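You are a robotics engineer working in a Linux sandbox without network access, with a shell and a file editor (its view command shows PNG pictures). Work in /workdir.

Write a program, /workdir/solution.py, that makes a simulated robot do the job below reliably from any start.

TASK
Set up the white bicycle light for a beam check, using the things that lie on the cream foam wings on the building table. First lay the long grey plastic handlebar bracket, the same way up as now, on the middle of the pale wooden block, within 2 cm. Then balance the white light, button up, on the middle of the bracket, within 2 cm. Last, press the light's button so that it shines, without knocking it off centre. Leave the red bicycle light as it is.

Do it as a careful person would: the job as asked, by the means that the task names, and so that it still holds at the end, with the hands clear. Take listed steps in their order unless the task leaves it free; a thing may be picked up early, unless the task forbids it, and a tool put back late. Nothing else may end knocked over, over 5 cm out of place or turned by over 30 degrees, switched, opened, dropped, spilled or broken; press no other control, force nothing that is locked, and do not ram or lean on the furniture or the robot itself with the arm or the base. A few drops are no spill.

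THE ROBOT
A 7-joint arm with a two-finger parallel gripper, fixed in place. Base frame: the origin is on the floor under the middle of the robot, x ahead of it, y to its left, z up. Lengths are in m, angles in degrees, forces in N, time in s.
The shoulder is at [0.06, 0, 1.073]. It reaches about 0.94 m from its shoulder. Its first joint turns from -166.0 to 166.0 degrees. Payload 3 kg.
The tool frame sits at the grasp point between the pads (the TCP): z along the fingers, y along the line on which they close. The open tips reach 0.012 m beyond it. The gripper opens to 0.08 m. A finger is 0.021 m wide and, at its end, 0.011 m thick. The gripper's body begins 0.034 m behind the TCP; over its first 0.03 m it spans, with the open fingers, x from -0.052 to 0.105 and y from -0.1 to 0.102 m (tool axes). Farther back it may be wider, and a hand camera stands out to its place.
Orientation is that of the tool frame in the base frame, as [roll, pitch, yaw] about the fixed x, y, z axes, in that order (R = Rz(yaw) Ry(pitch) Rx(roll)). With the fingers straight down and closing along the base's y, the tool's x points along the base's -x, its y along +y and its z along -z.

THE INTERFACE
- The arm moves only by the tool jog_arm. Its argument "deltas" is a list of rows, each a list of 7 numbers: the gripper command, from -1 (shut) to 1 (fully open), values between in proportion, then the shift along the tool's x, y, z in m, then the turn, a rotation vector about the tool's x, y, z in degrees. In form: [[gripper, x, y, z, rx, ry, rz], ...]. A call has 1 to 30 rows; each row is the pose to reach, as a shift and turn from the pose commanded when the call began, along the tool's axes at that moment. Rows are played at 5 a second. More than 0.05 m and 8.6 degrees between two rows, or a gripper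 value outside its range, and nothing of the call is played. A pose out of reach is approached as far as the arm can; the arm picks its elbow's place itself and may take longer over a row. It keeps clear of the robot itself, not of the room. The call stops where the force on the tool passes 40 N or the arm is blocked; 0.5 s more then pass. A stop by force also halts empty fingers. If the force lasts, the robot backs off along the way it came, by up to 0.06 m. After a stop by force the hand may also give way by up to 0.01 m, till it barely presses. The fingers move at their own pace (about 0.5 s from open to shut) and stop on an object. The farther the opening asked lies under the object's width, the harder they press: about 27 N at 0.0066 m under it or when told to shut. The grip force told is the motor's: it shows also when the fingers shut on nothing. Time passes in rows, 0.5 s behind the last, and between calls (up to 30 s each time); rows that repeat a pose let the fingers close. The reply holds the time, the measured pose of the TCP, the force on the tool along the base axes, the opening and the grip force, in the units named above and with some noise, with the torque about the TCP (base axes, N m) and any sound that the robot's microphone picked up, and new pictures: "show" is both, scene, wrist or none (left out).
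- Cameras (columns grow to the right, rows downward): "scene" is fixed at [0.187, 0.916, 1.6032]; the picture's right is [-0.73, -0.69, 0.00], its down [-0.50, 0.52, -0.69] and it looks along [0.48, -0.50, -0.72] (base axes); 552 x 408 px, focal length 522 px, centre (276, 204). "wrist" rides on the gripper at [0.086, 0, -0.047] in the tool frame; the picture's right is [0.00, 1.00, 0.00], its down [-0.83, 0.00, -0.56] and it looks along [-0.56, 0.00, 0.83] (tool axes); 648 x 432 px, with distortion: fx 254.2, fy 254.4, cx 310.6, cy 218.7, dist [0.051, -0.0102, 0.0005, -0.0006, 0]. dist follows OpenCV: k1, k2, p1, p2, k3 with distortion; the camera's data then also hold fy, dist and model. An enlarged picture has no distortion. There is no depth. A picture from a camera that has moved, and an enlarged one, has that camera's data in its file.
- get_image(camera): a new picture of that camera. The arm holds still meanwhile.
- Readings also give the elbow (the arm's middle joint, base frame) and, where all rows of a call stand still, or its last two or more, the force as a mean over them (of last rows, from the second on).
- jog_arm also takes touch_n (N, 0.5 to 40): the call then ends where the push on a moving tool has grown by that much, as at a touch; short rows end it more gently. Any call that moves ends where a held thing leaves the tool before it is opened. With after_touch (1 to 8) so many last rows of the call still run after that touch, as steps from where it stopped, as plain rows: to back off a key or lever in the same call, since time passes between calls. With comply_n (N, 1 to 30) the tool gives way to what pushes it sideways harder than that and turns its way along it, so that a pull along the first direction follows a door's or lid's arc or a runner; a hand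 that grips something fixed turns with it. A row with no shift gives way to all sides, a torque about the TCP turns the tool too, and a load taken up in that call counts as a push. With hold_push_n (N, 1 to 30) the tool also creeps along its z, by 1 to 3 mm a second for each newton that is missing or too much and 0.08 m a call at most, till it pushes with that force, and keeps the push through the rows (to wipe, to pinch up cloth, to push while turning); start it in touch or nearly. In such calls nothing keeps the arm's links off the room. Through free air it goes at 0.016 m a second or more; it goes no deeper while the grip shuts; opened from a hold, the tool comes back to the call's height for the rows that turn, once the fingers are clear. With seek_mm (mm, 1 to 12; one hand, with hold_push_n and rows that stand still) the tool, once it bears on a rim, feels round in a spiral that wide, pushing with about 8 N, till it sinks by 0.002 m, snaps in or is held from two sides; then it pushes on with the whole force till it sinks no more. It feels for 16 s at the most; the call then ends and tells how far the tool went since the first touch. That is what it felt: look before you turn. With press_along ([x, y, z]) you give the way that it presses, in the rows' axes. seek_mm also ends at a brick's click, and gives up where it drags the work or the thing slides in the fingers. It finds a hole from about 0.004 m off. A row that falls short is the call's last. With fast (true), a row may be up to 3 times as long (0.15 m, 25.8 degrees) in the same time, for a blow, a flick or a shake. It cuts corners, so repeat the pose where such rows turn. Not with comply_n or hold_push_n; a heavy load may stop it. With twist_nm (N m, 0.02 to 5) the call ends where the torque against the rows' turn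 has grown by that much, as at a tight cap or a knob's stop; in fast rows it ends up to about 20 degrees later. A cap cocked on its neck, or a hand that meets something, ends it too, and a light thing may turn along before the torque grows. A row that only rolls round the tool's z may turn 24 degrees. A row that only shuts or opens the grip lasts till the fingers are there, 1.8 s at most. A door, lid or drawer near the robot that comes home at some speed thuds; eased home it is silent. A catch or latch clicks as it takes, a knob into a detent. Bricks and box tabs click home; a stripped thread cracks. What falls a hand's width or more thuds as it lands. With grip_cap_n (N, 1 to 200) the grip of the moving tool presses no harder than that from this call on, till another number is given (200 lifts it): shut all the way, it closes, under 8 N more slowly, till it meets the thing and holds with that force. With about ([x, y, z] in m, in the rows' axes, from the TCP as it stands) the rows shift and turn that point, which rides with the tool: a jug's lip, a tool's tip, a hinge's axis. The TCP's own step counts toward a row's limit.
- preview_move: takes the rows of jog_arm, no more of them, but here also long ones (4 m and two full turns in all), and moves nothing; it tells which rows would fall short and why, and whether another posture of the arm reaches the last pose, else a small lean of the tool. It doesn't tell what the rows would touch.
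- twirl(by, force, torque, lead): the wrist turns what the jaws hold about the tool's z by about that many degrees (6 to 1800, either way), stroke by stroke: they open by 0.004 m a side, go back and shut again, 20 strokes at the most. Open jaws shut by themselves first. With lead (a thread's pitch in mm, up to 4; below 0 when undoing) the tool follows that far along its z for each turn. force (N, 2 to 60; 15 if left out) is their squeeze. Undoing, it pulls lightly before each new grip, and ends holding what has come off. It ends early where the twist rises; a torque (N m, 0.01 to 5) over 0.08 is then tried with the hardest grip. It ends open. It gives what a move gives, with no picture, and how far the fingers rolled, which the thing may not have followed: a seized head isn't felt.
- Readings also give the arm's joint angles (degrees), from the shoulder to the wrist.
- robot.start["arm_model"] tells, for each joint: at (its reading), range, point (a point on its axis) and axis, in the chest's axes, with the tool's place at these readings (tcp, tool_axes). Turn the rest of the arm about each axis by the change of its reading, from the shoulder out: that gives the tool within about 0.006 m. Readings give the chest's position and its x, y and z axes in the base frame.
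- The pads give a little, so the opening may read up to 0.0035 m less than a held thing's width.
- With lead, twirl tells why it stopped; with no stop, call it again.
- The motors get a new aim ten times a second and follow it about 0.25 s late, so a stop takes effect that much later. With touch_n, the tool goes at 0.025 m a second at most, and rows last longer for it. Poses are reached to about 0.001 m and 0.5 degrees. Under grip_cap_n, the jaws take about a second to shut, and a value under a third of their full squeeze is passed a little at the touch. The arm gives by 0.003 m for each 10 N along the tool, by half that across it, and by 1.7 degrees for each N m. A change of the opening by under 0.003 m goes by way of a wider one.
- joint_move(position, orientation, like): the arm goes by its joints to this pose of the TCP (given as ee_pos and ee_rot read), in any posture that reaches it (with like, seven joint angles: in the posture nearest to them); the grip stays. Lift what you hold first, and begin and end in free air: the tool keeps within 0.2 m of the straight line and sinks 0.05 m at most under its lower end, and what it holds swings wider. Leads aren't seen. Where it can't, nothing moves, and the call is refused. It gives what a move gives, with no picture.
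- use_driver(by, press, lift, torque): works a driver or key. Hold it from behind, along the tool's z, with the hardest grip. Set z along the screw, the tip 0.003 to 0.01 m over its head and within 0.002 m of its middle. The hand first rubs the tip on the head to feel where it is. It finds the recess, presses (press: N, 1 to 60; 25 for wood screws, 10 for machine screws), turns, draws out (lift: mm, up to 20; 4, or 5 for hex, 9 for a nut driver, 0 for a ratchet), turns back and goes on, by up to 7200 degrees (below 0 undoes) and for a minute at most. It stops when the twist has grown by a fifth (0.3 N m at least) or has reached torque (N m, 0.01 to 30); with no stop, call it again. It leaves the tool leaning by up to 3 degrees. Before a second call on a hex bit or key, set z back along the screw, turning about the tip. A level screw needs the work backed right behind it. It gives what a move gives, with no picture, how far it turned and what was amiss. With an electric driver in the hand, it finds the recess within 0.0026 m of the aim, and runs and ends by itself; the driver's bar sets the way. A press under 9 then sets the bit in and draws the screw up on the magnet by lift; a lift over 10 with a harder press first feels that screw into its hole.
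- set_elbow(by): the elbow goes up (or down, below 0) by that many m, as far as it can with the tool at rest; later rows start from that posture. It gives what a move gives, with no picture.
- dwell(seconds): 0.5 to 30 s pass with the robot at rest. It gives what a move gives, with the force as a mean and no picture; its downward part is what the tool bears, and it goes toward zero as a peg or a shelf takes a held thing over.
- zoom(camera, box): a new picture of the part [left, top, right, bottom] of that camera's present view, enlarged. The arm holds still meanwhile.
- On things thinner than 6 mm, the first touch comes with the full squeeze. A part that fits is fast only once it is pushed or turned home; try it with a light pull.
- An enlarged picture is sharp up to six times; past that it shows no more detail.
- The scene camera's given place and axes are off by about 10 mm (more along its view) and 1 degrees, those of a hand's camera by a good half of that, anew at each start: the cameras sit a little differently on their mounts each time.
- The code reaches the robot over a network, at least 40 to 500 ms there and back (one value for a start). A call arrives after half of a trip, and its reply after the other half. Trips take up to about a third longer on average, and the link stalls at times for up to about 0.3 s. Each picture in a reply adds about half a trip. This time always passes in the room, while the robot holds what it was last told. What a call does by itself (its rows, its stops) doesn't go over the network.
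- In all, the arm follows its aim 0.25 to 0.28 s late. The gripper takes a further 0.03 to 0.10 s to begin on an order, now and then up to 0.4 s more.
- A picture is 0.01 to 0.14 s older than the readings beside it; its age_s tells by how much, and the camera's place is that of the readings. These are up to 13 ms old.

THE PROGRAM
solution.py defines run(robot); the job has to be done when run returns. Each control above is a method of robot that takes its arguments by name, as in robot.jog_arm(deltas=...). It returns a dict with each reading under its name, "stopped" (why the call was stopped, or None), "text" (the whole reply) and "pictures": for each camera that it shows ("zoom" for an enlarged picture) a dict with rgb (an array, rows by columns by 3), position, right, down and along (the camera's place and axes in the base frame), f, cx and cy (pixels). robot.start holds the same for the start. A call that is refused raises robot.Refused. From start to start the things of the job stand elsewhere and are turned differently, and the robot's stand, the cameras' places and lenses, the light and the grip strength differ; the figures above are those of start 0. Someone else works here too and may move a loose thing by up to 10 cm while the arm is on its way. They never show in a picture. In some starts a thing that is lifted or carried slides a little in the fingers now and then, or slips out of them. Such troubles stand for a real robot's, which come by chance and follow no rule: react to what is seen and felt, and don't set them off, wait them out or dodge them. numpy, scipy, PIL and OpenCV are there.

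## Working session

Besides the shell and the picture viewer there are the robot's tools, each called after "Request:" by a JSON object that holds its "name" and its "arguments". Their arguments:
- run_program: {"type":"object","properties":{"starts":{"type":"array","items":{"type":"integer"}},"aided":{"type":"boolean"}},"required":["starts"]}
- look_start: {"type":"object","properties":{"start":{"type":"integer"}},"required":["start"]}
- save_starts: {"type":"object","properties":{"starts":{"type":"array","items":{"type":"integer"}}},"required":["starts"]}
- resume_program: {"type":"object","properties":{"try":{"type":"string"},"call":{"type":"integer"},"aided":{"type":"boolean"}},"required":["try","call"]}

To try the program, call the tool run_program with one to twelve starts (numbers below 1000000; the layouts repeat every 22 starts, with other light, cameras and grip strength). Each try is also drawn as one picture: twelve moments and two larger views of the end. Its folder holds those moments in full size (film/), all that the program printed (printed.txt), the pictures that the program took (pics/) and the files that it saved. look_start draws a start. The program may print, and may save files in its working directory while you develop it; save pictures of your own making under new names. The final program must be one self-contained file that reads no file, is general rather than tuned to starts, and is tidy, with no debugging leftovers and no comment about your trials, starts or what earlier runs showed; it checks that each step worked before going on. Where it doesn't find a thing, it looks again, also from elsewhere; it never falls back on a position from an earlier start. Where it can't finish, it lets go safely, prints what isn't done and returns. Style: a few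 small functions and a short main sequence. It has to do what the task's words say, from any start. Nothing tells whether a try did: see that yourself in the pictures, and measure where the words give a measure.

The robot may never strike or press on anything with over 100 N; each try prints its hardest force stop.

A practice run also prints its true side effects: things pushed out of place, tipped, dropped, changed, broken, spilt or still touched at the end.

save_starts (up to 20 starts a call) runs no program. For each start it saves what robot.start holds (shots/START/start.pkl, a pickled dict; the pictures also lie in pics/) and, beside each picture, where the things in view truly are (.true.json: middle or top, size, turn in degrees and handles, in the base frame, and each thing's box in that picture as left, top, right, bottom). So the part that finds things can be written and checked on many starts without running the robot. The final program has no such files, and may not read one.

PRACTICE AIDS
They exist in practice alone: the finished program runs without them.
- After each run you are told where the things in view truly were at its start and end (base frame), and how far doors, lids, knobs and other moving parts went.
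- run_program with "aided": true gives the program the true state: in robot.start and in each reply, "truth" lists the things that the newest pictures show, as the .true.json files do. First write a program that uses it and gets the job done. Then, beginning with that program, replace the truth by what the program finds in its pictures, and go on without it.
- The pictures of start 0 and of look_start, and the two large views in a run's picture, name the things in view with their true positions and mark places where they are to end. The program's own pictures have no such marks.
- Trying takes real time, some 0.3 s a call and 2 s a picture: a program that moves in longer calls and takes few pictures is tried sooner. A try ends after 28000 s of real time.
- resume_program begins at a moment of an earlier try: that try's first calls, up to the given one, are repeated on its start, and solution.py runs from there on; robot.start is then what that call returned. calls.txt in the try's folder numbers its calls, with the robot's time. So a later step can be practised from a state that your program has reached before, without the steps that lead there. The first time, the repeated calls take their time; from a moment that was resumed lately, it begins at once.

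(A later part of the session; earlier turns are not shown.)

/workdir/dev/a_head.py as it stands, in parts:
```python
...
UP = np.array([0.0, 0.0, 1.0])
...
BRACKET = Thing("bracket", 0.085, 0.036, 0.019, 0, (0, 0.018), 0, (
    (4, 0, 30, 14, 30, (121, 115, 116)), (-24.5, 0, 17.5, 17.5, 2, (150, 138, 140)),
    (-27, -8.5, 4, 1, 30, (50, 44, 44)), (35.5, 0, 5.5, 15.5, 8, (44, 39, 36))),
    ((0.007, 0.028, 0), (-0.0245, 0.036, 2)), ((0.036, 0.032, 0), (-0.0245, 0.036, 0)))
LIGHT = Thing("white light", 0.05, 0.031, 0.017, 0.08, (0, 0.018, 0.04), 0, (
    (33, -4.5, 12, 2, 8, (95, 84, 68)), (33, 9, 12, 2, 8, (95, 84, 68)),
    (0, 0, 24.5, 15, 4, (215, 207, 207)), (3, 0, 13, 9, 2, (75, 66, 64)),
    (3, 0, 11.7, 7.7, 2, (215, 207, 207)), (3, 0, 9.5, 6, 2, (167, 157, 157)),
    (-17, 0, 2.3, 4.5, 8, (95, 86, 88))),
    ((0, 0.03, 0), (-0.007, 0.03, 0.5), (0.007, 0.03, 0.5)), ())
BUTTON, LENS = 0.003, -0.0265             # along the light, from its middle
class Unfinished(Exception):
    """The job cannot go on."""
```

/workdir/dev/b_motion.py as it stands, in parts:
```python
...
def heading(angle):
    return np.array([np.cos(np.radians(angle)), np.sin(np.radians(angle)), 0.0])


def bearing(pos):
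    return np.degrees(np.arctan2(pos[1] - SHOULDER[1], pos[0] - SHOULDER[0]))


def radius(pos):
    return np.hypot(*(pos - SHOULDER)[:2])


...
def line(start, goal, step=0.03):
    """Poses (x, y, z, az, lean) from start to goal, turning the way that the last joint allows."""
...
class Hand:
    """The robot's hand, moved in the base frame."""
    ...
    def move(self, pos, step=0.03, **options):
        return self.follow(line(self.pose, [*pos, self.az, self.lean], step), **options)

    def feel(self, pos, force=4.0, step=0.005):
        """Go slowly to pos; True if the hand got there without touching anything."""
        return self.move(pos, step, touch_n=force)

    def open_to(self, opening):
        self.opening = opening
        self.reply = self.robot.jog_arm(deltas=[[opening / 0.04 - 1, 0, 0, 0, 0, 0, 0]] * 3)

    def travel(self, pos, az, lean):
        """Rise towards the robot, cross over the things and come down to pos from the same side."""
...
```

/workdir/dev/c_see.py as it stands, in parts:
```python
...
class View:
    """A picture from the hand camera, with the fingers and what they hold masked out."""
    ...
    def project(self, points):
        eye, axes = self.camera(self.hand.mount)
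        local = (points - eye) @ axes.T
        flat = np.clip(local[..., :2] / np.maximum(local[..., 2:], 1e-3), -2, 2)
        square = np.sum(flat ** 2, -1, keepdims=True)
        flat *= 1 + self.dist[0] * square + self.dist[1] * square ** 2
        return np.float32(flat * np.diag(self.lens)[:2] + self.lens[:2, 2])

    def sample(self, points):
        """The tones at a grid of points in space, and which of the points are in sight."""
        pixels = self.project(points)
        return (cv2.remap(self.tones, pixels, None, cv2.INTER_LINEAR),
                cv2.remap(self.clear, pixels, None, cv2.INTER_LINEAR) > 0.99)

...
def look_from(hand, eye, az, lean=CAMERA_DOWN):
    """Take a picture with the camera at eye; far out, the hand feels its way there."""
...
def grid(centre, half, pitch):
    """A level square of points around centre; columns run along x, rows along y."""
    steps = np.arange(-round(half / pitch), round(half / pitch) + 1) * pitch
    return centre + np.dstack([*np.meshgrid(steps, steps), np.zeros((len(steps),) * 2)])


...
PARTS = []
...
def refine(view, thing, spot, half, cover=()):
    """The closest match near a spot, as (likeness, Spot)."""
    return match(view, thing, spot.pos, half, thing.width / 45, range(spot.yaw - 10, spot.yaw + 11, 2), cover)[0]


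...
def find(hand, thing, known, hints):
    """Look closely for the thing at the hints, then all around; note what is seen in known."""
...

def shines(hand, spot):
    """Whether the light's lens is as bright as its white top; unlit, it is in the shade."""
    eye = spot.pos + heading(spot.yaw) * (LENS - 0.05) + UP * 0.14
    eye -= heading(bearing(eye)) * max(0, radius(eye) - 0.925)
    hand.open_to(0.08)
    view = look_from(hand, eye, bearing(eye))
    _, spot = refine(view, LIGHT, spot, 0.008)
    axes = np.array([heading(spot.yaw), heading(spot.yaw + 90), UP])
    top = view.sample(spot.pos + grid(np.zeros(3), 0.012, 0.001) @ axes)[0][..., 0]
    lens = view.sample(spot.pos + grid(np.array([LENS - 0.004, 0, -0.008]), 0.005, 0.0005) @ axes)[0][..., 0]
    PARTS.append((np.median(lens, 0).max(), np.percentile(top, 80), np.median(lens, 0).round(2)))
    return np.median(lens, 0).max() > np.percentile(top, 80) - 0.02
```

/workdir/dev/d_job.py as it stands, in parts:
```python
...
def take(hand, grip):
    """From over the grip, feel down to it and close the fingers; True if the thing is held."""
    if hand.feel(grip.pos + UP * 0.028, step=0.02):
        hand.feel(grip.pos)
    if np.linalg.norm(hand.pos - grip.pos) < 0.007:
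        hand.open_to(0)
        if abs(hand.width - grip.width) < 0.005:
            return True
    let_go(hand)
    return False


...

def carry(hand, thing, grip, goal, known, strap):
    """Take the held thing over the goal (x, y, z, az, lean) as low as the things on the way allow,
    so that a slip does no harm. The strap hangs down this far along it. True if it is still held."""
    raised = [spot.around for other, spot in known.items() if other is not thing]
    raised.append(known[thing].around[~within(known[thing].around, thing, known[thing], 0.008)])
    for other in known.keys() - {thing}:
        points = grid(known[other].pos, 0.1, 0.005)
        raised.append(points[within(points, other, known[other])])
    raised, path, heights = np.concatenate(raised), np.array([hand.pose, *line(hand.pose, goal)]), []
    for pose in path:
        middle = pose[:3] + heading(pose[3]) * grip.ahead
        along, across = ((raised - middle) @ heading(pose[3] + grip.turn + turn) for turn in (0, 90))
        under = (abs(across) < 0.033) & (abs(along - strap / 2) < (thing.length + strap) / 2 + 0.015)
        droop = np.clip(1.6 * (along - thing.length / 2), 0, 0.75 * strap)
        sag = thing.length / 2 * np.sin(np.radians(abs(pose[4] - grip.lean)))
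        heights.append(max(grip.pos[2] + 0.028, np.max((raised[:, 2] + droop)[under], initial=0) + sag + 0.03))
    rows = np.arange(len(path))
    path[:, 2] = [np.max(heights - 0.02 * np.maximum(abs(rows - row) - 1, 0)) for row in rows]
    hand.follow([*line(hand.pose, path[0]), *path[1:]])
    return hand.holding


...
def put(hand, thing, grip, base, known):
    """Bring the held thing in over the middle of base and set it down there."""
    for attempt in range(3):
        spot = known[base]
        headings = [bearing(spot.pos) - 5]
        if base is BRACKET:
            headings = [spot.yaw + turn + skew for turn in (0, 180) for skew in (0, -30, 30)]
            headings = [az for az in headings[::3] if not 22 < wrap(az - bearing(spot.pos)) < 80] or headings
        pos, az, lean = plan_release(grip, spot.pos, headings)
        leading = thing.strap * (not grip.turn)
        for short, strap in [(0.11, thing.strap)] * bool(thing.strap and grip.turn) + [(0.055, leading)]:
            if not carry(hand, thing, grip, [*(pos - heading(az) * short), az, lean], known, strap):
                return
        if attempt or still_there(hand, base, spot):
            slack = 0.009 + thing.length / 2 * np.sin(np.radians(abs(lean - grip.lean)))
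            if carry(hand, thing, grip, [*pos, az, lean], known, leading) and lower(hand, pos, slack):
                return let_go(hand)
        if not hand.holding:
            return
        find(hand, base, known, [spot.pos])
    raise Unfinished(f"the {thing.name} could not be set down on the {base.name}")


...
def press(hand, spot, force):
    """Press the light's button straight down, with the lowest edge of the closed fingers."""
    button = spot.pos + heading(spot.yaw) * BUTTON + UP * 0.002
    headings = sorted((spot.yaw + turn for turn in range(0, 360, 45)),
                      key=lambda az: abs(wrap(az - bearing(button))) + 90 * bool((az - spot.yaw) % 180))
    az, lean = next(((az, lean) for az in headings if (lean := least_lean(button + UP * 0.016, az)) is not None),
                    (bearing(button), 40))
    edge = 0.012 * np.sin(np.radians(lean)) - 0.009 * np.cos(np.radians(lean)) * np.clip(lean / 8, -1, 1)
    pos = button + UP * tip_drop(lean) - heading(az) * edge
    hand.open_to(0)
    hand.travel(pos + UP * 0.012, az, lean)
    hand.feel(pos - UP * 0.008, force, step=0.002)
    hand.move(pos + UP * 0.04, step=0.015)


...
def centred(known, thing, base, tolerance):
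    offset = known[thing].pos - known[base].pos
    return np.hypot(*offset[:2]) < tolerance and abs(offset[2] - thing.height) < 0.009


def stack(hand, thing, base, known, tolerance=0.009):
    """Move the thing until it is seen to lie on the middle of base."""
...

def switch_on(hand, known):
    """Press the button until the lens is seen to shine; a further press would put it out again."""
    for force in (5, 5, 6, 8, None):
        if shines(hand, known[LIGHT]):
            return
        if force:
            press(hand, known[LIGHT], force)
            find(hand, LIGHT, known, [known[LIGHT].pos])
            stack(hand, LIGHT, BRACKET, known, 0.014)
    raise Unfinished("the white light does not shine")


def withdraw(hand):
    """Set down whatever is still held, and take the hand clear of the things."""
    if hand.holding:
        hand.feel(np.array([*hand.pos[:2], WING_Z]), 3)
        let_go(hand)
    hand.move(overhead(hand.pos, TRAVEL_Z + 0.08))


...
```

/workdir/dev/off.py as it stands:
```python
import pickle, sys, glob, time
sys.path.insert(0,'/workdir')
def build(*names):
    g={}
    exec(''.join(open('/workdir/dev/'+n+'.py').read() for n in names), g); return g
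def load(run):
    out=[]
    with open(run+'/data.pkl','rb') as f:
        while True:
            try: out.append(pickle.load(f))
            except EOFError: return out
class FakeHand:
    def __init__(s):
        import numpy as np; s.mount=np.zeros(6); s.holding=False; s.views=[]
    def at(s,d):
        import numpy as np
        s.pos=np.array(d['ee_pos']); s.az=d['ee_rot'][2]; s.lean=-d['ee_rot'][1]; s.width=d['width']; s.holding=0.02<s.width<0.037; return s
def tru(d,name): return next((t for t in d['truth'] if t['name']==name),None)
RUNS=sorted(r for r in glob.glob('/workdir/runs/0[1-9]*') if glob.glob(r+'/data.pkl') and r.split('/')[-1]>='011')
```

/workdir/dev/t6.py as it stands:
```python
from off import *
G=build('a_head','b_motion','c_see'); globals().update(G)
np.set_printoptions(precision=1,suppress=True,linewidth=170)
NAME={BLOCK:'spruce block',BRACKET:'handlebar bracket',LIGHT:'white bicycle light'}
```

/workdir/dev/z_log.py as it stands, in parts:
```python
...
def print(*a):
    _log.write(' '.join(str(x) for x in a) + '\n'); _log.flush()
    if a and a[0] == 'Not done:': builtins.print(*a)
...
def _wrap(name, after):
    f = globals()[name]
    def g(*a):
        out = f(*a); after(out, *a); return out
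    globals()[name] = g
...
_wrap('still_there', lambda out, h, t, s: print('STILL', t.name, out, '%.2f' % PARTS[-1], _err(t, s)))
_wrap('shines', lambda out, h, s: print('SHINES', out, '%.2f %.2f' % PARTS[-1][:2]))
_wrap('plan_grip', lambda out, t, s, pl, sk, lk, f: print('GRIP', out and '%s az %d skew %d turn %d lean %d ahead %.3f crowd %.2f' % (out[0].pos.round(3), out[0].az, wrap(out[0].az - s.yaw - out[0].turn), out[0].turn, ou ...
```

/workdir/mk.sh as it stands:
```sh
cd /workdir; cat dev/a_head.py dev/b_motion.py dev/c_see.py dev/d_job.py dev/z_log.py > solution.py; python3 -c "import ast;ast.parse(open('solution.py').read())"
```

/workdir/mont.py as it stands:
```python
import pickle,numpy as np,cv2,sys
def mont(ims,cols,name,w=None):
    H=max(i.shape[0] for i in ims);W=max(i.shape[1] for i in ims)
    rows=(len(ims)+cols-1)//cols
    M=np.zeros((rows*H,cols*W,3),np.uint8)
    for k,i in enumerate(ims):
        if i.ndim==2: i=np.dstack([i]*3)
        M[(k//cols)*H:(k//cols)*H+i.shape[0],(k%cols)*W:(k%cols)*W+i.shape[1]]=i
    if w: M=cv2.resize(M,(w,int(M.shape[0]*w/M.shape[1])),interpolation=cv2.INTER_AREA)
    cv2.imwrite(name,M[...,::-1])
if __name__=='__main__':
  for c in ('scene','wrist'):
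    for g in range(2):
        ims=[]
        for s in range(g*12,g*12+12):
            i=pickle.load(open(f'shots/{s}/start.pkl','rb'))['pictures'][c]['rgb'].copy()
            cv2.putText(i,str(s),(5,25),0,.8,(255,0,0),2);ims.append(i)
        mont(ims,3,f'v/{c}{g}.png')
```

View /workdir/v/m.png

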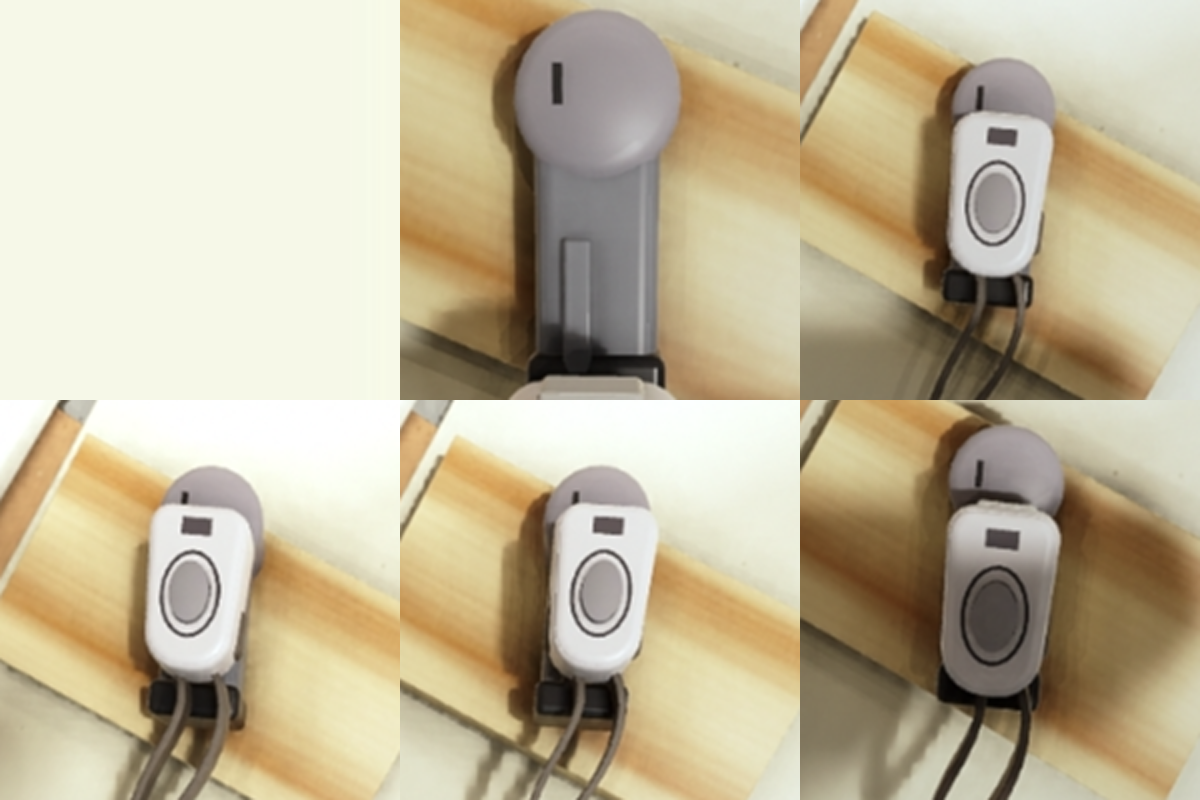

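```bash
cd /workdir/dev; ls ../runs/016_start7/film | head -30; cat > t18.py <<'E'
from t6 import *
from mont import mont
D=load('/workdir/runs/016_start7'); h=FakeHand(); ims=[]
for d in D[-6:]:
    print(d['tag'],[t for t in d['truth'] if 'strap' in t['name']])
for r in RUNS:
    for d in load(r):
        if d['tag'] in('before','after'):
            t=tru(d,NAME[LIGHT])
            if not t: continue
            v=View(h.at(d),d['pic']); p=v.project(np.array([t['centre']]))[0].astype(int)
            im=cv2.resize(cv2.getRectSubPix(d['pic']['rgb'],(140,140),(int(p[0]),int(p[1]))),None,fx=2,fy=2,interpolation=cv2.INTER_CUBIC)
            cv2.putText(im,r[-7:]+d['tag'],(3,15),0,.5,(255,0,0),1); ims.append(im)
mont(ims[:16],4,'/workdir/v/m.png')
E
python3 t18.py
```

```text
00_0s.png
01_13s.png
02_26s.png
03_39s.png
04_66s.png
05_96s.png
06_114s.png
07_128s.png
08_145s.png
09_168s.png
10_188s.png
11_210s.png
still_there [{'name': 'rubber strap', 'centre': [0.471, 0.348, 0.896], 'moves': 'turns', 'axis': [-0.27, -0.96, 0.05], 'pivot': [0.501, 0.335, 0.898], 'now': 0.2, 'shut_open': [-85.0, 85.0]}]
still_there [{'name': 'rubber strap', 'centre': [0.721, 0.431, 0.918], 'moves': 'turns', 'axis': [0.44, -0.9, 0.05], 'pivot': [0.737, 0.436, 0.945], 'now': 49.1, 'shut_open': [-85.0, 85.0]}, {'name': 'rubber strap', 'centre': [0.827, 0.631, 0.896], 'moves': 'turns', 'axis': [0.0, 1.0, -0.05], 'pivot': [0.794, 0.65, 0.896], 'now': 0.2, 'shut_open': [-85.0, 85.0]}]
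inspect [{'name': 'rubber strap', 'centre': [0.758, 0.449, 0.931], 'moves': 'turns', 'axis': [0.44, -0.89, 0.05], 'pivot': [0.788, 0.46, 0.932], 'now': 1.6, 'shut_open': [-85.0, 85.0]}, {'name': 'rubber strap', 'centre': [0.827, 0.631, 0.896], 'moves': 'turns', 'axis': [0.0, 1.0, -0.05], 'pivot': [0.794, 0.65, 0.896], 'now': 0.2, 'shut_open': [-85.0, 85.0]}]
inspect [{'name': 'rubber strap', 'centre': [0.758, 0.449, 0.931], 'moves': 'turns', 'axis': [0.44, -0.89, 0.05], 'pivot': [0.788, 0.46, 0.932], 'now': 1.6, 'shut_open': [-85.0, 85.0]}, {'name': 'rubber strap', 'centre': [0.827, 0.631, 0.896], 'moves': 'turns', 'axis': [0.0, 1.0, -0.05], 'pivot': [0.794, 0.65, 0.896], 'now': 0.2, 'shut_open': [-85.0, 85.0]}]
inspect [{'name': 'rubber strap', 'centre': [0.758, 0.449, 0.931], 'moves': 'turns', 'axis': [0.44, -0.89, 0.05], 'pivot': [0.788, 0.46, 0.932], 'now': 1.6, 'shut_open': [-85.0, 85.0]}, {'name': 'rubber strap', 'centre': [0.827, 0.631, 0.896], 'moves': 'turns', 'axis': [0.0, 1.0, -0.05], 'pivot': [0.794, 0.65, 0.896], 'now': 0.2, 'shut_open': [-85.0, 85.0]}]
shines [{'name': 'rubber strap', 'centre': [0.758, 0.449, 0.931], 'moves': 'turns', 'axis': [0.44, -0.89, 0.05], 'pivot': [0.788, 0.46, 0.932], 'now': 1.6, 'shut_open': [-85.0, 85.0]}, {'name': 'rubber strap', 'centre': [0.827, 0.631, 0.896], 'moves': 'turns', 'axis': [0.0, 1.0, -0.05], 'pivot': [0.794, 0.65, 0.896], 'now': 0.2, 'shut_open': [-85.0, 85.0]}]
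```

View /workdir/v/m.png

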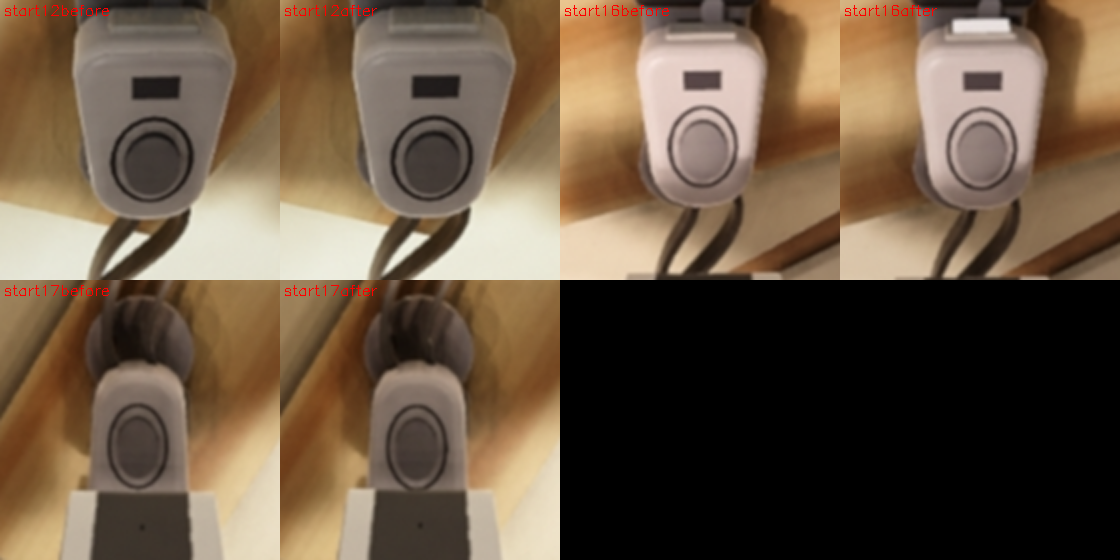

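```bash
cd /workdir; cat > dev/x1.py <<'E'
def tell(hand,tag):
    r=hand.robot.get_image(camera='scene'); T={}
    for t in hand.robot.get_image(camera='wrist')['truth']+r['truth']: T.setdefault(t['name'],t) if not ('strap' in t['name'] and t['centre'][1]>0.55) else 0
    f=lambda n: T.get(n,{})
    print(tag,hand.pos.round(3),'B',f('handlebar bracket').get('centre'),'L',f('white bicycle light').get('centre'),f('white bicycle light').get('tilt'),'S',f('rubber strap').get('now'),hand.reply['wrist_force'])
def run(robot):
    hand=Hand(robot); hand.reply=robot.dwell(seconds=0.5); hand.opening=0
    pos=np.array([0.805,0.469,0.961])
    hand.move(pos); tell(hand,'over')
    for dz in (.006,.012):
        hand.feel(pos-UP*dz,2.5,step=0.004); tell(hand,'down')
    hand.feel(pos-UP*0.027,2.5,step=0.004); tell(hand,'touch')
    hand.open_to(hand.width + 0.005); tell(hand,'loose')
    hand.open_to(min(hand.width + 0.014, 0.08)); tell(hand,'open')
    hand.move(hand.pos + UP * 0.03, step=0.015); tell(hand,'up')
E
cat dev/a_head.py dev/b_motion.py dev/x1.py > solution.py
```

```text
(no output)
```

Request:
{"name": "resume_program", "arguments": {"try": "016_start7", "call": 78, "aided": true}}

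```text
start 7: the program ran to its end; ended at 186 s after 22 calls; force stops 0; side effects: none; picture: runs/017_start7/film.png
truly, at the start (base frame, m): handlebar bracket middle [0.493, 0.682, 0.9], turned -90.0 degrees; spruce block middle [0.807, 0.468, 0.897], turned 93.0 degrees; white bicycle light middle [0.522, 0.329, 0.903], turned 164.0 degrees; white light button middle [0.519, 0.331, 0.912], slid to -0.0 (shut 0.0, open 0.001); blue battery pack middle [0.393, 0.329, 0.915], turned -96.0 degrees; balance lead middle [0.302, 0.324, 0.911], turned to -0.1 degrees (shut -80.0, open 80.0); black battery lead middle [0.317, 0.331, 0.898], turned to -0.3 degrees (shut -70.0, open 70.0); rubber strap middle [0.471, 0.348, 0.896], turned to 0.2 degrees (shut -85.0, open 85.0); red battery lead middle [0.314, 0.345, 0.9], turned to -0.5 degrees (shut -70.0, open 70.0); black battery lead middle [0.279, 0.366, 0.902], turned to 0.0 degrees (shut -80.0, open 80.0)
truly, at the end (base frame, m): handlebar bracket middle [0.809, 0.471, 0.917], turned -154.0 degrees; spruce block middle [0.807, 0.468, 0.897], turned 93.0 degrees; white bicycle light middle [0.806, 0.47, 0.935], turned -154.0 degrees; white light button middle [0.803, 0.47, 0.945], slid to -0.0 (shut 0.0, open 0.001); rubber strap middle [0.755, 0.45, 0.933], turned to -1.3 degrees (shut -85.0, open 85.0); rubber strap middle [0.827, 0.631, 0.896], turned to 0.2 degrees (shut -85.0, open 85.0); red light button middle [0.775, 0.65, 0.91], slid to -0.0 (shut 0.0, open 0.001); red bicycle light middle [0.772, 0.65, 0.9], turned 0.0 degrees; white battery pack middle [0.444, 0.489, 0.904], turned -88.0 degrees; foam wing middle [0.389, 0.432, 0.884], turned -90.0 degrees; fibreboard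 building board middle [0.473, 0.555, 0.874], turned -90.0 degrees; metal servo middle [0.8, 0.875, 1.076], turned -78.0 degrees; blue battery pack middle [0.403, 0.607, 0.914], turned -94.0 degrees; foam wing middle [0.385, 0.688, 0.883], turned -90.0 degrees; blue battery pack middle [0.393, 0.329, 0.915], turned -96.0 degrees; brushless motor middle [1.014, 0.843, 1.066], turned -70.0 degrees
truly, parts that move: white light button slides from 0 (shut) to 1 (open) mm: -0 at the start, -0 to -0 on the way, -0 at the end; balance lead turns from -80 (shut) to 80 (open) degrees: -0.1 at the start, -1.2 to -0.1 on the way, -1.2 at the end; black battery lead turns from -70 (shut) to 70 (open) degrees: -0.3 at the start, -0.4 to -0.3 on the way, -0.4 at the end; rubber strap turns from -85 (shut) to 85 (open) degrees: 0.2 at the start, 0.2 to 0.3 on the way, 0.3 at the end; red battery lead turns from -70 (shut) to 70 (open) degrees: -0.5 at the start, -0.6 to -0.2 on the way, -0.6 at the end; black battery lead turns from -80 (shut) to 80 (open) degrees: 0 at the start, 0 to 0 on the way, 0 at the end; black battery lead turns from -70 (shut) to 70 (open) degrees: -0.4 at the start, -0.5 to -0.4 on the way, -0.5 at the end; balance lead turns from -80 (shut) to 80 (open) degrees: -0.1 at the start, -0.1 to -0.1 on the way, -0.1 at the end
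over [0.805 0.469 0.96 ] B [0.81, 0.471, 0.917] L [0.806, 0.469, 0.952] 9 S 26.9 [0.4, 0.7, -1.3]
down [0.806 0.469 0.955] B [0.81, 0.471, 0.917] L [0.807, 0.469, 0.947] 9 S 13.8 [0.2, -0.3, -0.1]
down [0.805 0.468 0.949] B [0.81, 0.471, 0.917] L [0.806, 0.469, 0.941] 9 S -3.9 [-1.0, 0.3, -0.4]
touch [0.804 0.469 0.945] B [0.809, 0.47, 0.917] L [0.805, 0.47, 0.937] 8 S -34.7 [-0.7, -0.3, 0.1]
loose [0.804 0.469 0.945] B [0.809, 0.471, 0.917] L [0.806, 0.47, 0.936] 3 S 0.3 [-0.1, 0.6, 0.4]
open [0.804 0.469 0.945] B [0.809, 0.471, 0.917] L [0.806, 0.47, 0.935] 3 S -1.3 [-0.5, 0.3, -0.6]
up [0.804 0.469 0.974] B [0.809, 0.471, 0.917] L [0.806, 0.47, 0.935] 3 S -1.3 [-0.4, -0.9, 0.6]
```

```bash
cd /workdir; python3 - <<'E'
s=open('dev/x1.py').read()
a=s.index("    hand.move(pos); tell")
s=s[:a]+'''    for back in (.03,.02,.01,0):
        hand.move(pos-heading(26)*back,0.005); tell(hand,'over')
    hand.feel(pos-UP*0.027,2.5,step=0.004); tell(hand,'touch')
    hand.open_to(hand.width + 0.005); tell(hand,'loose')
    hand.open_to(min(hand.width + 0.014, 0.08))
    hand.move(hand.pos + UP * 0.03, step=0.015); tell(hand,'up')
'''
open('dev/x1.py','w').write(s)
E
cat dev/a_head.py dev/b_motion.py dev/x1.py > solution.py
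```

```text
(no output)
```

Request:
{"name": "resume_program", "arguments": {"try": "016_start7", "call": 78, "aided": true}}

```text
start 7: the program ran to its end; ended at 189 s after 23 calls; force stops 0; side effects: none; picture: runs/018_start7/film.png
truly, at the start (base frame, m): handlebar bracket middle [0.493, 0.682, 0.9], turned -90.0 degrees; spruce block middle [0.807, 0.468, 0.897], turned 93.0 degrees; white bicycle light middle [0.522, 0.329, 0.903], turned 164.0 degrees; white light button middle [0.519, 0.331, 0.912], slid to -0.0 (shut 0.0, open 0.001); blue battery pack middle [0.393, 0.329, 0.915], turned -96.0 degrees; balance lead middle [0.302, 0.324, 0.911], turned to -0.1 degrees (shut -80.0, open 80.0); black battery lead middle [0.317, 0.331, 0.898], turned to -0.3 degrees (shut -70.0, open 70.0); rubber strap middle [0.471, 0.348, 0.896], turned to 0.2 degrees (shut -85.0, open 85.0); red battery lead middle [0.314, 0.345, 0.9], turned to -0.5 degrees (shut -70.0, open 70.0); black battery lead middle [0.279, 0.366, 0.902], turned to 0.0 degrees (shut -80.0, open 80.0)
truly, at the end (base frame, m): handlebar bracket middle [0.806, 0.469, 0.917], turned -153.0 degrees; spruce block middle [0.807, 0.468, 0.897], turned 93.0 degrees; white bicycle light middle [0.808, 0.47, 0.935], turned -154.0 degrees; white light button middle [0.805, 0.469, 0.945], slid to -0.0 (shut 0.0, open 0.001); rubber strap middle [0.758, 0.45, 0.936], turned to -13.7 degrees (shut -85.0, open 85.0); rubber strap middle [0.827, 0.631, 0.896], turned to 0.2 degrees (shut -85.0, open 85.0); red light button middle [0.775, 0.65, 0.91], slid to -0.0 (shut 0.0, open 0.001); red bicycle light middle [0.772, 0.65, 0.9], turned 0.0 degrees; white battery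 pack middle [0.444, 0.489, 0.904], turned -88.0 degrees; foam wing middle [0.389, 0.432, 0.884], turned -90.0 degrees; fibreboard building board middle [0.473, 0.555, 0.874], turned -90.0 degrees; metal servo middle [0.8, 0.875, 1.076], turned -78.0 degrees; blue battery pack middle [0.403, 0.607, 0.914], turned -94.0 degrees; foam wing middle [0.385, 0.688, 0.883], turned -90.0 degrees; brushless motor middle [1.014, 0.843, 1.066], turned -70.0 degrees; motor bell middle [1.014, 0.843, 1.078], turned to -0.0 degrees (shut 0.0, open 360.0)
truly, parts that move: white light button slides from 0 (shut) to 1 (open) mm: -0 at the start, -0 to -0 on the way, -0 at the end; balance lead turns from -80 (shut) to 80 (open) degrees: -0.1 at the start, -1.2 to -0.1 on the way, -1.2 at the end; black battery lead turns from -70 (shut) to 70 (open) degrees: -0.3 at the start, -0.3 to -0.3 on the way, -0.3 at the end; rubber strap turns from -85 (shut) to 85 (open) degrees: 0.2 at the start, 0.2 to 0.2 on the way, 0.2 at the end; red battery lead turns from -70 (shut) to 70 (open) degrees: -0.5 at the start, -0.5 to -0.5 on the way, -0.5 at the end; black battery lead turns from -80 (shut) to 80 (open) degrees: 0 at the start, 0 to 0 on the way, 0 at the end; rubber strap turns from -85 (shut) to 85 (open) degrees: 49.9 at the start, 49.9 to 49.9 on the way, 49.9 at the end; rubber strap turns from -85 (shut) to 85 (open) degrees: 0.2 at the start, 0.2 to 0.2 on the way, 0.2 at the end
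over [0.778 0.456 0.96 ] B [0.805, 0.469, 0.917] L [0.779, 0.456, 0.952] 9 S 48.2 [0.6, 0.2, -1.0]
over [0.787 0.46  0.961] B [0.805, 0.469, 0.917] L [0.788, 0.46, 0.953] 9 S 50.5 [-0.2, -0.4, -0.1]
over [0.795 0.464 0.961] B [0.806, 0.469, 0.917] L [0.796, 0.465, 0.952] 9 S 37.3 [-0.9, -1.1, -1.0]
over [0.805 0.469 0.961] B [0.807, 0.47, 0.917] L [0.807, 0.469, 0.953] 8 S 23.1 [-0.2, -0.3, -0.1]
touch [0.806 0.469 0.945] B [0.806, 0.469, 0.917] L [0.807, 0.469, 0.937] 8 S -24.8 [-0.1, 0.7, 0.8]
loose [0.806 0.469 0.945] B [0.806, 0.469, 0.917] L [0.808, 0.47, 0.935] 3 S -13.7 [-0.7, 0.2, -0.1]
up [0.806 0.469 0.975] B [0.806, 0.469, 0.917] L [0.808, 0.47, 0.935] 3 S -13.7 [-0.9, 0.6, 0.6]
```

```bash
cd /workdir/dev; python3 - <<'E'
s=open('c_see.py').read()
a=s.index('def shines')
s=s[:a]+'''def glow(hand, spot):
    """The brightness at the light's lens, seen from above and a little in front."""
    eye = spot.pos + heading(spot.yaw) * (LENS - 0.05) + UP * 0.14
    eye -= heading(bearing(eye)) * max(0, radius(eye) - 0.925)
    view = look_from(hand, eye, bearing(eye))
    _, spot = refine(view, LIGHT, spot, 0.008)
    axes = np.array([heading(spot.yaw), heading(spot.yaw + 90), UP])
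    lens = view.sample(spot.pos + grid(np.array([LENS - 0.002, 0, -0.006]), 0.005, 0.0005) @ axes)[0][..., 0]
    PARTS.append(np.median(lens, 0).round(2))
    return np.sort(np.median(lens, 0))[-6:].mean()
'''
open('c_see.py','w').write(s)
s=open('d_job.py').read()
a=s.index('def switch_on'); b=s.index('def withdraw')
s=s[:a]+'''def switch_on(hand, known):
    """Press the button until the lens is seen to light up with the light still on the middle."""
    for force in (5, 5, 6, 6, 7, 8):
        spot = known[LIGHT]
        hand.open_to(0)
        before = glow(hand, spot)
        press(hand, spot, force)
        lit = glow(hand, spot) > before + 0.12
        find(hand, LIGHT, known, [spot.pos])
        if lit and centred(known, LIGHT, BRACKET, 0.014):
            return
        stack(hand, LIGHT, BRACKET, known, 0.014)
    raise Unfinished("the white light does not shine")


'''+s[b:]
s=s.replace('''    hand.open_to(0)
    hand.travel(pos + UP * 0.012, az, lean)''','''    hand.travel(pos + UP * 0.012, az, lean)''')
s=s.replace("def carry(hand, thing, grip, goal, known, strap):","def carry(hand, thing, grip, goal, known, strap, step=0.03):")
s=s.replace("*line(hand.pose, goal)]), []","*line(hand.pose, goal, step)]), []")
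s=s.replace("[*pos, az, lean], known, leading) and","[*pos, az, lean], known, leading, 0.005) and")
open('d_job.py','w').write(s)
s=open('z_log.py').read()
s=s.replace("_wrap('shines', lambda out, h, s: print('SHINES', out, '%.2f %.2f' % PARTS[-1][:2]))","_wrap('glow', lambda out, h, s: print('SHINES', '%.2f' % out))")
open('z_log.py','w').write(s)
E
cd ..; sh mk.sh
```

```text
(no output)
```

Request:
{"name": "run_program", "arguments": {"starts": [12,10,6], "aided": true}}

```text
start 12: the program ran to its end; ended at 401 s after 209 calls; force stops 0; side effects: none; picture: runs/019_start12/film.png
truly, at the start (base frame, m): handlebar bracket middle [0.602, 0.751, 0.897], turned -90.0 degrees; spruce block middle [0.789, 0.417, 0.899], turned 179.0 degrees; white bicycle light middle [0.338, 0.427, 0.897], turned -37.0 degrees; white light button middle [0.34, 0.426, 0.907], slid to -0.0 (shut 0.0, open 0.001); blue battery pack middle [0.343, 0.329, 0.915], turned -96.0 degrees; rubber strap middle [0.379, 0.391, 0.894], turned to 0.2 degrees (shut -85.0, open 85.0); balance lead middle [0.252, 0.324, 0.911], turned to -0.1 degrees (shut -80.0, open 80.0); foam wing middle [0.339, 0.432, 0.884], turned -90.0 degrees; red battery lead middle [0.264, 0.345, 0.9], turned to -0.5 degrees (shut -70.0, open 70.0); black battery lead middle [0.267, 0.331, 0.898], turned to -0.3 degrees (shut -70.0, open 70.0); white battery pack middle [0.394, 0.489, 0.904], turned -88.0 degrees; red battery lead middle [0.199, 0.364, 0.925], turned to -0.0 degrees (shut -80.0, open 80.0); black battery lead middle [0.229, 0.366, 0.902], turned to 0.0 degrees (shut -80.0, open 80.0); black battery lead middle [0.313, 0.479, 0.892], turned to -0.4 degrees (shut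 -70.0, open 70.0); red battery lead middle [0.309, 0.484, 0.893], turned to -0.6 degrees (shut -70.0, open 70.0); balance lead middle [0.277, 0.485, 0.9], turned to -0.9 degrees (shut -80.0, open 80.0)
truly, at the end (base frame, m): handlebar bracket middle [0.79, 0.419, 0.919], turned -155.0 degrees; spruce block middle [0.789, 0.417, 0.899], turned 179.0 degrees; white bicycle light middle [0.793, 0.421, 0.937], turned 28.0 degrees; white light button middle [0.795, 0.422, 0.947], slid to -0.0 (shut 0.0, open 0.001); rubber strap middle [0.843, 0.442, 0.929], turned to 10.1 degrees (shut -85.0, open 85.0); red light button middle [0.725, 0.65, 0.91], slid to -0.0 (shut 0.0, open 0.001); red bicycle light middle [0.722, 0.65, 0.9], turned 0.0 degrees; rubber strap middle [0.777, 0.631, 0.896], turned to 0.2 degrees (shut -85.0, open 85.0); foam wing middle [0.339, 0.432, 0.884], turned -90.0 degrees; white battery pack middle [0.394, 0.49, 0.904], turned -88.0 degrees; blue battery pack middle [0.343, 0.329, 0.915], turned -96.0 degrees; fibreboard building board middle [0.423, 0.555, 0.874], turned -90.0 degrees; black battery lead middle [0.313, 0.48, 0.892], turned to -0.5 degrees (shut -70.0, open 70.0); red battery lead middle [0.309, 0.485, 0.893], turned to -1.0 degrees (shut -70.0, open 70.0); blue battery pack middle [0.353, 0.607, 0.914], turned -94.0 degrees; balance lead middle [0.277, 0.486, 0.899], turned to -1.9 degrees (shut -80.0, open 80.0)
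truly, parts that move: white light button slides from 0 (shut) to 1 (open) mm: -0 at the start, -0 to 0.9 on the way, -0 at the end; rubber strap turns from -85 (shut) to 85 (open) degrees: 0.2 at the start, 0.2 to 3 on the way, 3 at the end; balance lead turns from -80 (shut) to 80 (open) degrees: -0.1 at the start, -0.2 to -0.1 on the way, -0.2 at the end; red battery lead turns from -70 (shut) to 70 (open) degrees: -0.5 at the start, -0.6 to -0.5 on the way, -0.6 at the end; black battery lead turns from -70 (shut) to 70 (open) degrees: -0.3 at the start, -0.9 to -0.3 on the way, -0.9 at the end; red battery lead turns from -80 (shut) to 80 (open) degrees: -0 at the start, -0 to -0 on the way, -0 at the end; black battery lead turns from -80 (shut) to 80 (open) degrees: 0 at the start, 0 to 0 on the way, 0 at the end; black battery lead turns from -70 (shut) to 70 (open) degrees: -0.4 at the start, -0.4 to -0.4 on the way, -0.4 at the end

start 10: the program ran to its end; ended at 411 s after 231 calls; force stops 0; side effects: none; picture: runs/019_start10/film.png
truly, at the start (base frame, m): handlebar bracket middle [0.611, 0.694, 0.903], turned -90.0 degrees; spruce block middle [0.556, 0.476, 0.899], turned -167.0 degrees; white bicycle light middle [0.392, 0.383, 0.902], turned 144.0 degrees; white light button middle [0.389, 0.385, 0.912], slid to -0.0 (shut 0.0, open 0.001); blue battery pack middle [0.293, 0.379, 0.915], turned -96.0 degrees; rubber strap middle [0.35, 0.418, 0.895], turned to 0.2 degrees (shut -85.0, open 85.0); foam wing middle [0.289, 0.482, 0.884], turned -90.0 degrees; balance lead middle [0.202, 0.374, 0.911], turned to -0.1 degrees (shut -80.0, open 80.0); red battery lead middle [0.214, 0.395, 0.9], turned to -0.5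 degrees (shut -70.0, open 70.0); black battery lead middle [0.179, 0.416, 0.902], turned to 0.0 degrees (shut -80.0, open 80.0); red battery lead middle [0.149, 0.414, 0.925], turned to -0.0 degrees (shut -80.0, open 80.0); white battery pack middle [0.344, 0.539, 0.904], turned -88.0 degrees; red battery lead middle [0.169, 0.438, 0.894], turned to 0.0 degrees (shut -80.0, open 80.0); black battery lead middle [0.133, 0.407, 0.913], turned to -0.0 degrees (shut -80.0, open 80.0); black battery lead middle [0.263, 0.529, 0.892], turned to -0.4 degrees (shut -70.0, open 70.0); red battery lead middle [0.259, 0.534, 0.893], turned to -0.6 degrees (shut -70.0, open 70.0)
truly, at the end (base frame, m): handlebar bracket middle [0.562, 0.483, 0.918], turned -142.0 degrees; spruce block middle [0.556, 0.476, 0.899], turned -167.0 degrees; white bicycle light middle [0.561, 0.482, 0.937], turned -141.0 degrees; white light button middle [0.559, 0.48, 0.947], slid to -0.0 (shut 0.0, open 0.001); rubber strap middle [0.517, 0.45, 0.936], turned to -3.5 degrees (shut -85.0, open 85.0); foam wing middle [0.289, 0.482, 0.884], turned -90.0 degrees; white battery pack middle [0.344, 0.54, 0.904], turned -88.0 degrees; blue battery pack middle [0.293, 0.379, 0.915], turned -96.0 degrees; black battery lead middle [0.263, 0.529, 0.892], turned to -0.5 degrees (shut -70.0, open 70.0); red battery lead middle [0.259, 0.534, 0.893], turned to -1.0 degrees (shut -70.0, open 70.0); red battery lead middle [0.214, 0.395, 0.9], turned to -0.6 degrees (shut -70.0, open 70.0); fibreboard building board middle [0.373, 0.605, 0.874], turned -90.0 degrees; balance lead middle [0.202, 0.374, 0.91], turned to -1.0 degrees (shut -80.0, open 80.0); balance lead middle [0.227, 0.535, 0.899], turned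 to -2.4 degrees (shut -80.0, open 80.0); blue battery pack middle [0.303, 0.657, 0.914], turned -94.0 degrees; black battery lead middle [0.209, 0.525, 0.89], turned to 0.0 degrees (shut -80.0, open 80.0)
truly, parts that move: white light button slides from 0 (shut) to 1 (open) mm: -0 at the start, -0 to 1 on the way, -0 at the end; rubber strap turns from -85 (shut) to 85 (open) degrees: 0.2 at the start, -5.1 to 58 on the way, -3.5 at the end; balance lead turns from -80 (shut) to 80 (open) degrees: -0.1 at the start, -2.4 to -0.1 on the way, -2.4 at the end; red battery lead turns from -70 (shut) to 70 (open) degrees: -0.5 at the start, -0.6 to -0.5 on the way, -0.6 at the end; black battery lead turns from -80 (shut) to 80 (open) degrees: 0 at the start, 0 to 0 on the way, 0 at the end; red battery lead turns from -80 (shut) to 80 (open) degrees: -0 at the start, -0 to -0 on the way, -0 at the end; red battery lead turns from -80 (shut) to 80 (open) degrees: 0 at the start, 0 to 0 on the way, 0 at the end; black battery lead turns from -80 (shut) to 80 (open) degrees: -0 at the start, -0 to -0 on the way, -0 at the end
Not done: the white light does not shine

start 6: the program ran to its end; ended at 291 s after 152 calls; force stops 0; side effects: none; picture: runs/019_start6/film.png
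truly, at the start (base frame, m): handlebar bracket middle [0.574, 0.675, 0.901], turned -90.0 degrees; spruce block middle [0.693, 0.437, 0.898], turned -158.0 degrees; white bicycle light middle [0.473, 0.515, 0.893], turned -14.0 degrees; white light button middle [0.476, 0.514, 0.903], slid to -0.0 (shut 0.0, open 0.001); white battery pack middle [0.344, 0.489, 0.904], turned -88.0 degrees; balance lead middle [0.227, 0.485, 0.9], turned to -0.9 degrees (shut -80.0, open 80.0); red battery lead middle [0.259, 0.484, 0.893], turned to -0.6 degrees (shut -70.0, open 70.0); black battery lead middle [0.263, 0.479, 0.892], turned to -0.4 degrees (shut -70.0, open 70.0); blue battery pack middle [0.303, 0.607, 0.914], turned -94.0 degrees; black battery lead middle [0.208, 0.475, 0.89], turned to 0.0 degrees (shut -80.0, open 80.0); red battery lead middle [0.198, 0.493, 0.89], turned to 0.0 degrees (shut -80.0, open 80.0); balance lead middle [0.15, 0.482, 0.914], turned to -0.0 degrees (shut -80.0, open 80.0); black battery lead middle [0.172, 0.439, 0.903], turned to 0.0 degrees (shut -80.0, open 80.0); blue battery pack middle [0.293, 0.329, 0.915], turned -96.0 degrees; foam wing middle [0.289, 0.432, 0.884], turned -90.0 degrees; red battery lead middle [0.164, 0.435, 0.897], turned to 0.0 degrees (shut -80.0, open 80.0)
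truly, at the end (base frame, m): handlebar bracket middle [0.69, 0.438, 0.918], turned -150.0 degrees; spruce block middle [0.691, 0.437, 0.898], turned -157.0 degrees; white bicycle light middle [0.691, 0.441, 0.937], turned -150.0 degrees; white light button middle [0.688, 0.44, 0.947], slid to -0.0 (shut 0.0, open 0.001); rubber strap middle [0.642, 0.418, 0.935], turned to -3.8 degrees (shut -85.0, open 85.0); foam wing middle [0.289, 0.432, 0.884], turned -90.0 degrees; white battery pack middle [0.344, 0.49, 0.904], turned -88.0 degrees; red light button middle [0.675, 0.65, 0.91], slid to -0.0 (shut 0.0, open 0.001); red bicycle light middle [0.672, 0.65, 0.9], turned 0.0 degrees; rubber strap middle [0.727, 0.631, 0.896], turned to 0.2 degrees (shut -85.0, open 85.0); blue battery pack middle [0.293, 0.329, 0.915], turned -96.0 degrees; fibreboard building board middle [0.373, 0.555, 0.874], turned -90.0 degrees; blue battery pack middle [0.303, 0.607, 0.914], turned -94.0 degrees; balance lead middle [0.227, 0.485, 0.9], turned to -1.7 degrees (shut -80.0, open 80.0); foam wing middle [0.285, 0.688, 0.883], turned -90.0 degrees; red battery lead middle [0.214, 0.345, 0.9], turned to -0.6 degrees (shut -70.0, open 70.0)
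truly, parts that move: white light button slides from 0 (shut) to 1 (open) mm: -0 at the start, -0 to 0.9 on the way, -0 at the end; balance lead turns from -80 (shut) to 80 (open) degrees: -0.9 at the start, -1.6 to -0.9 on the way, -1.6 at the end; red battery lead turns from -70 (shut) to 70 (open) degrees: -0.6 at the start, -0.8 to -0.6 on the way, -0.8 at the end; black battery lead turns from -70 (shut) to 70 (open) degrees: -0.4 at the start, -0.5 to -0.4 on the way, -0.5 at the end; black battery lead turns from -80 (shut) to 80 (open) degrees: 0 at the start, 0 to 0 on the way, 0 at the end; red battery lead turns from -80 (shut) to 80 (open) degrees: 0 at the start, 0 to 0 on the way, 0 at the end; balance lead turns from -80 (shut) to 80 (open) degrees: -0 at the start, -0 to -0 on the way, -0 at the end; black battery lead turns from -80 (shut) to 80 (open) degrees: 0 at the start, 0 to 0 on the way, 0 at the end
```

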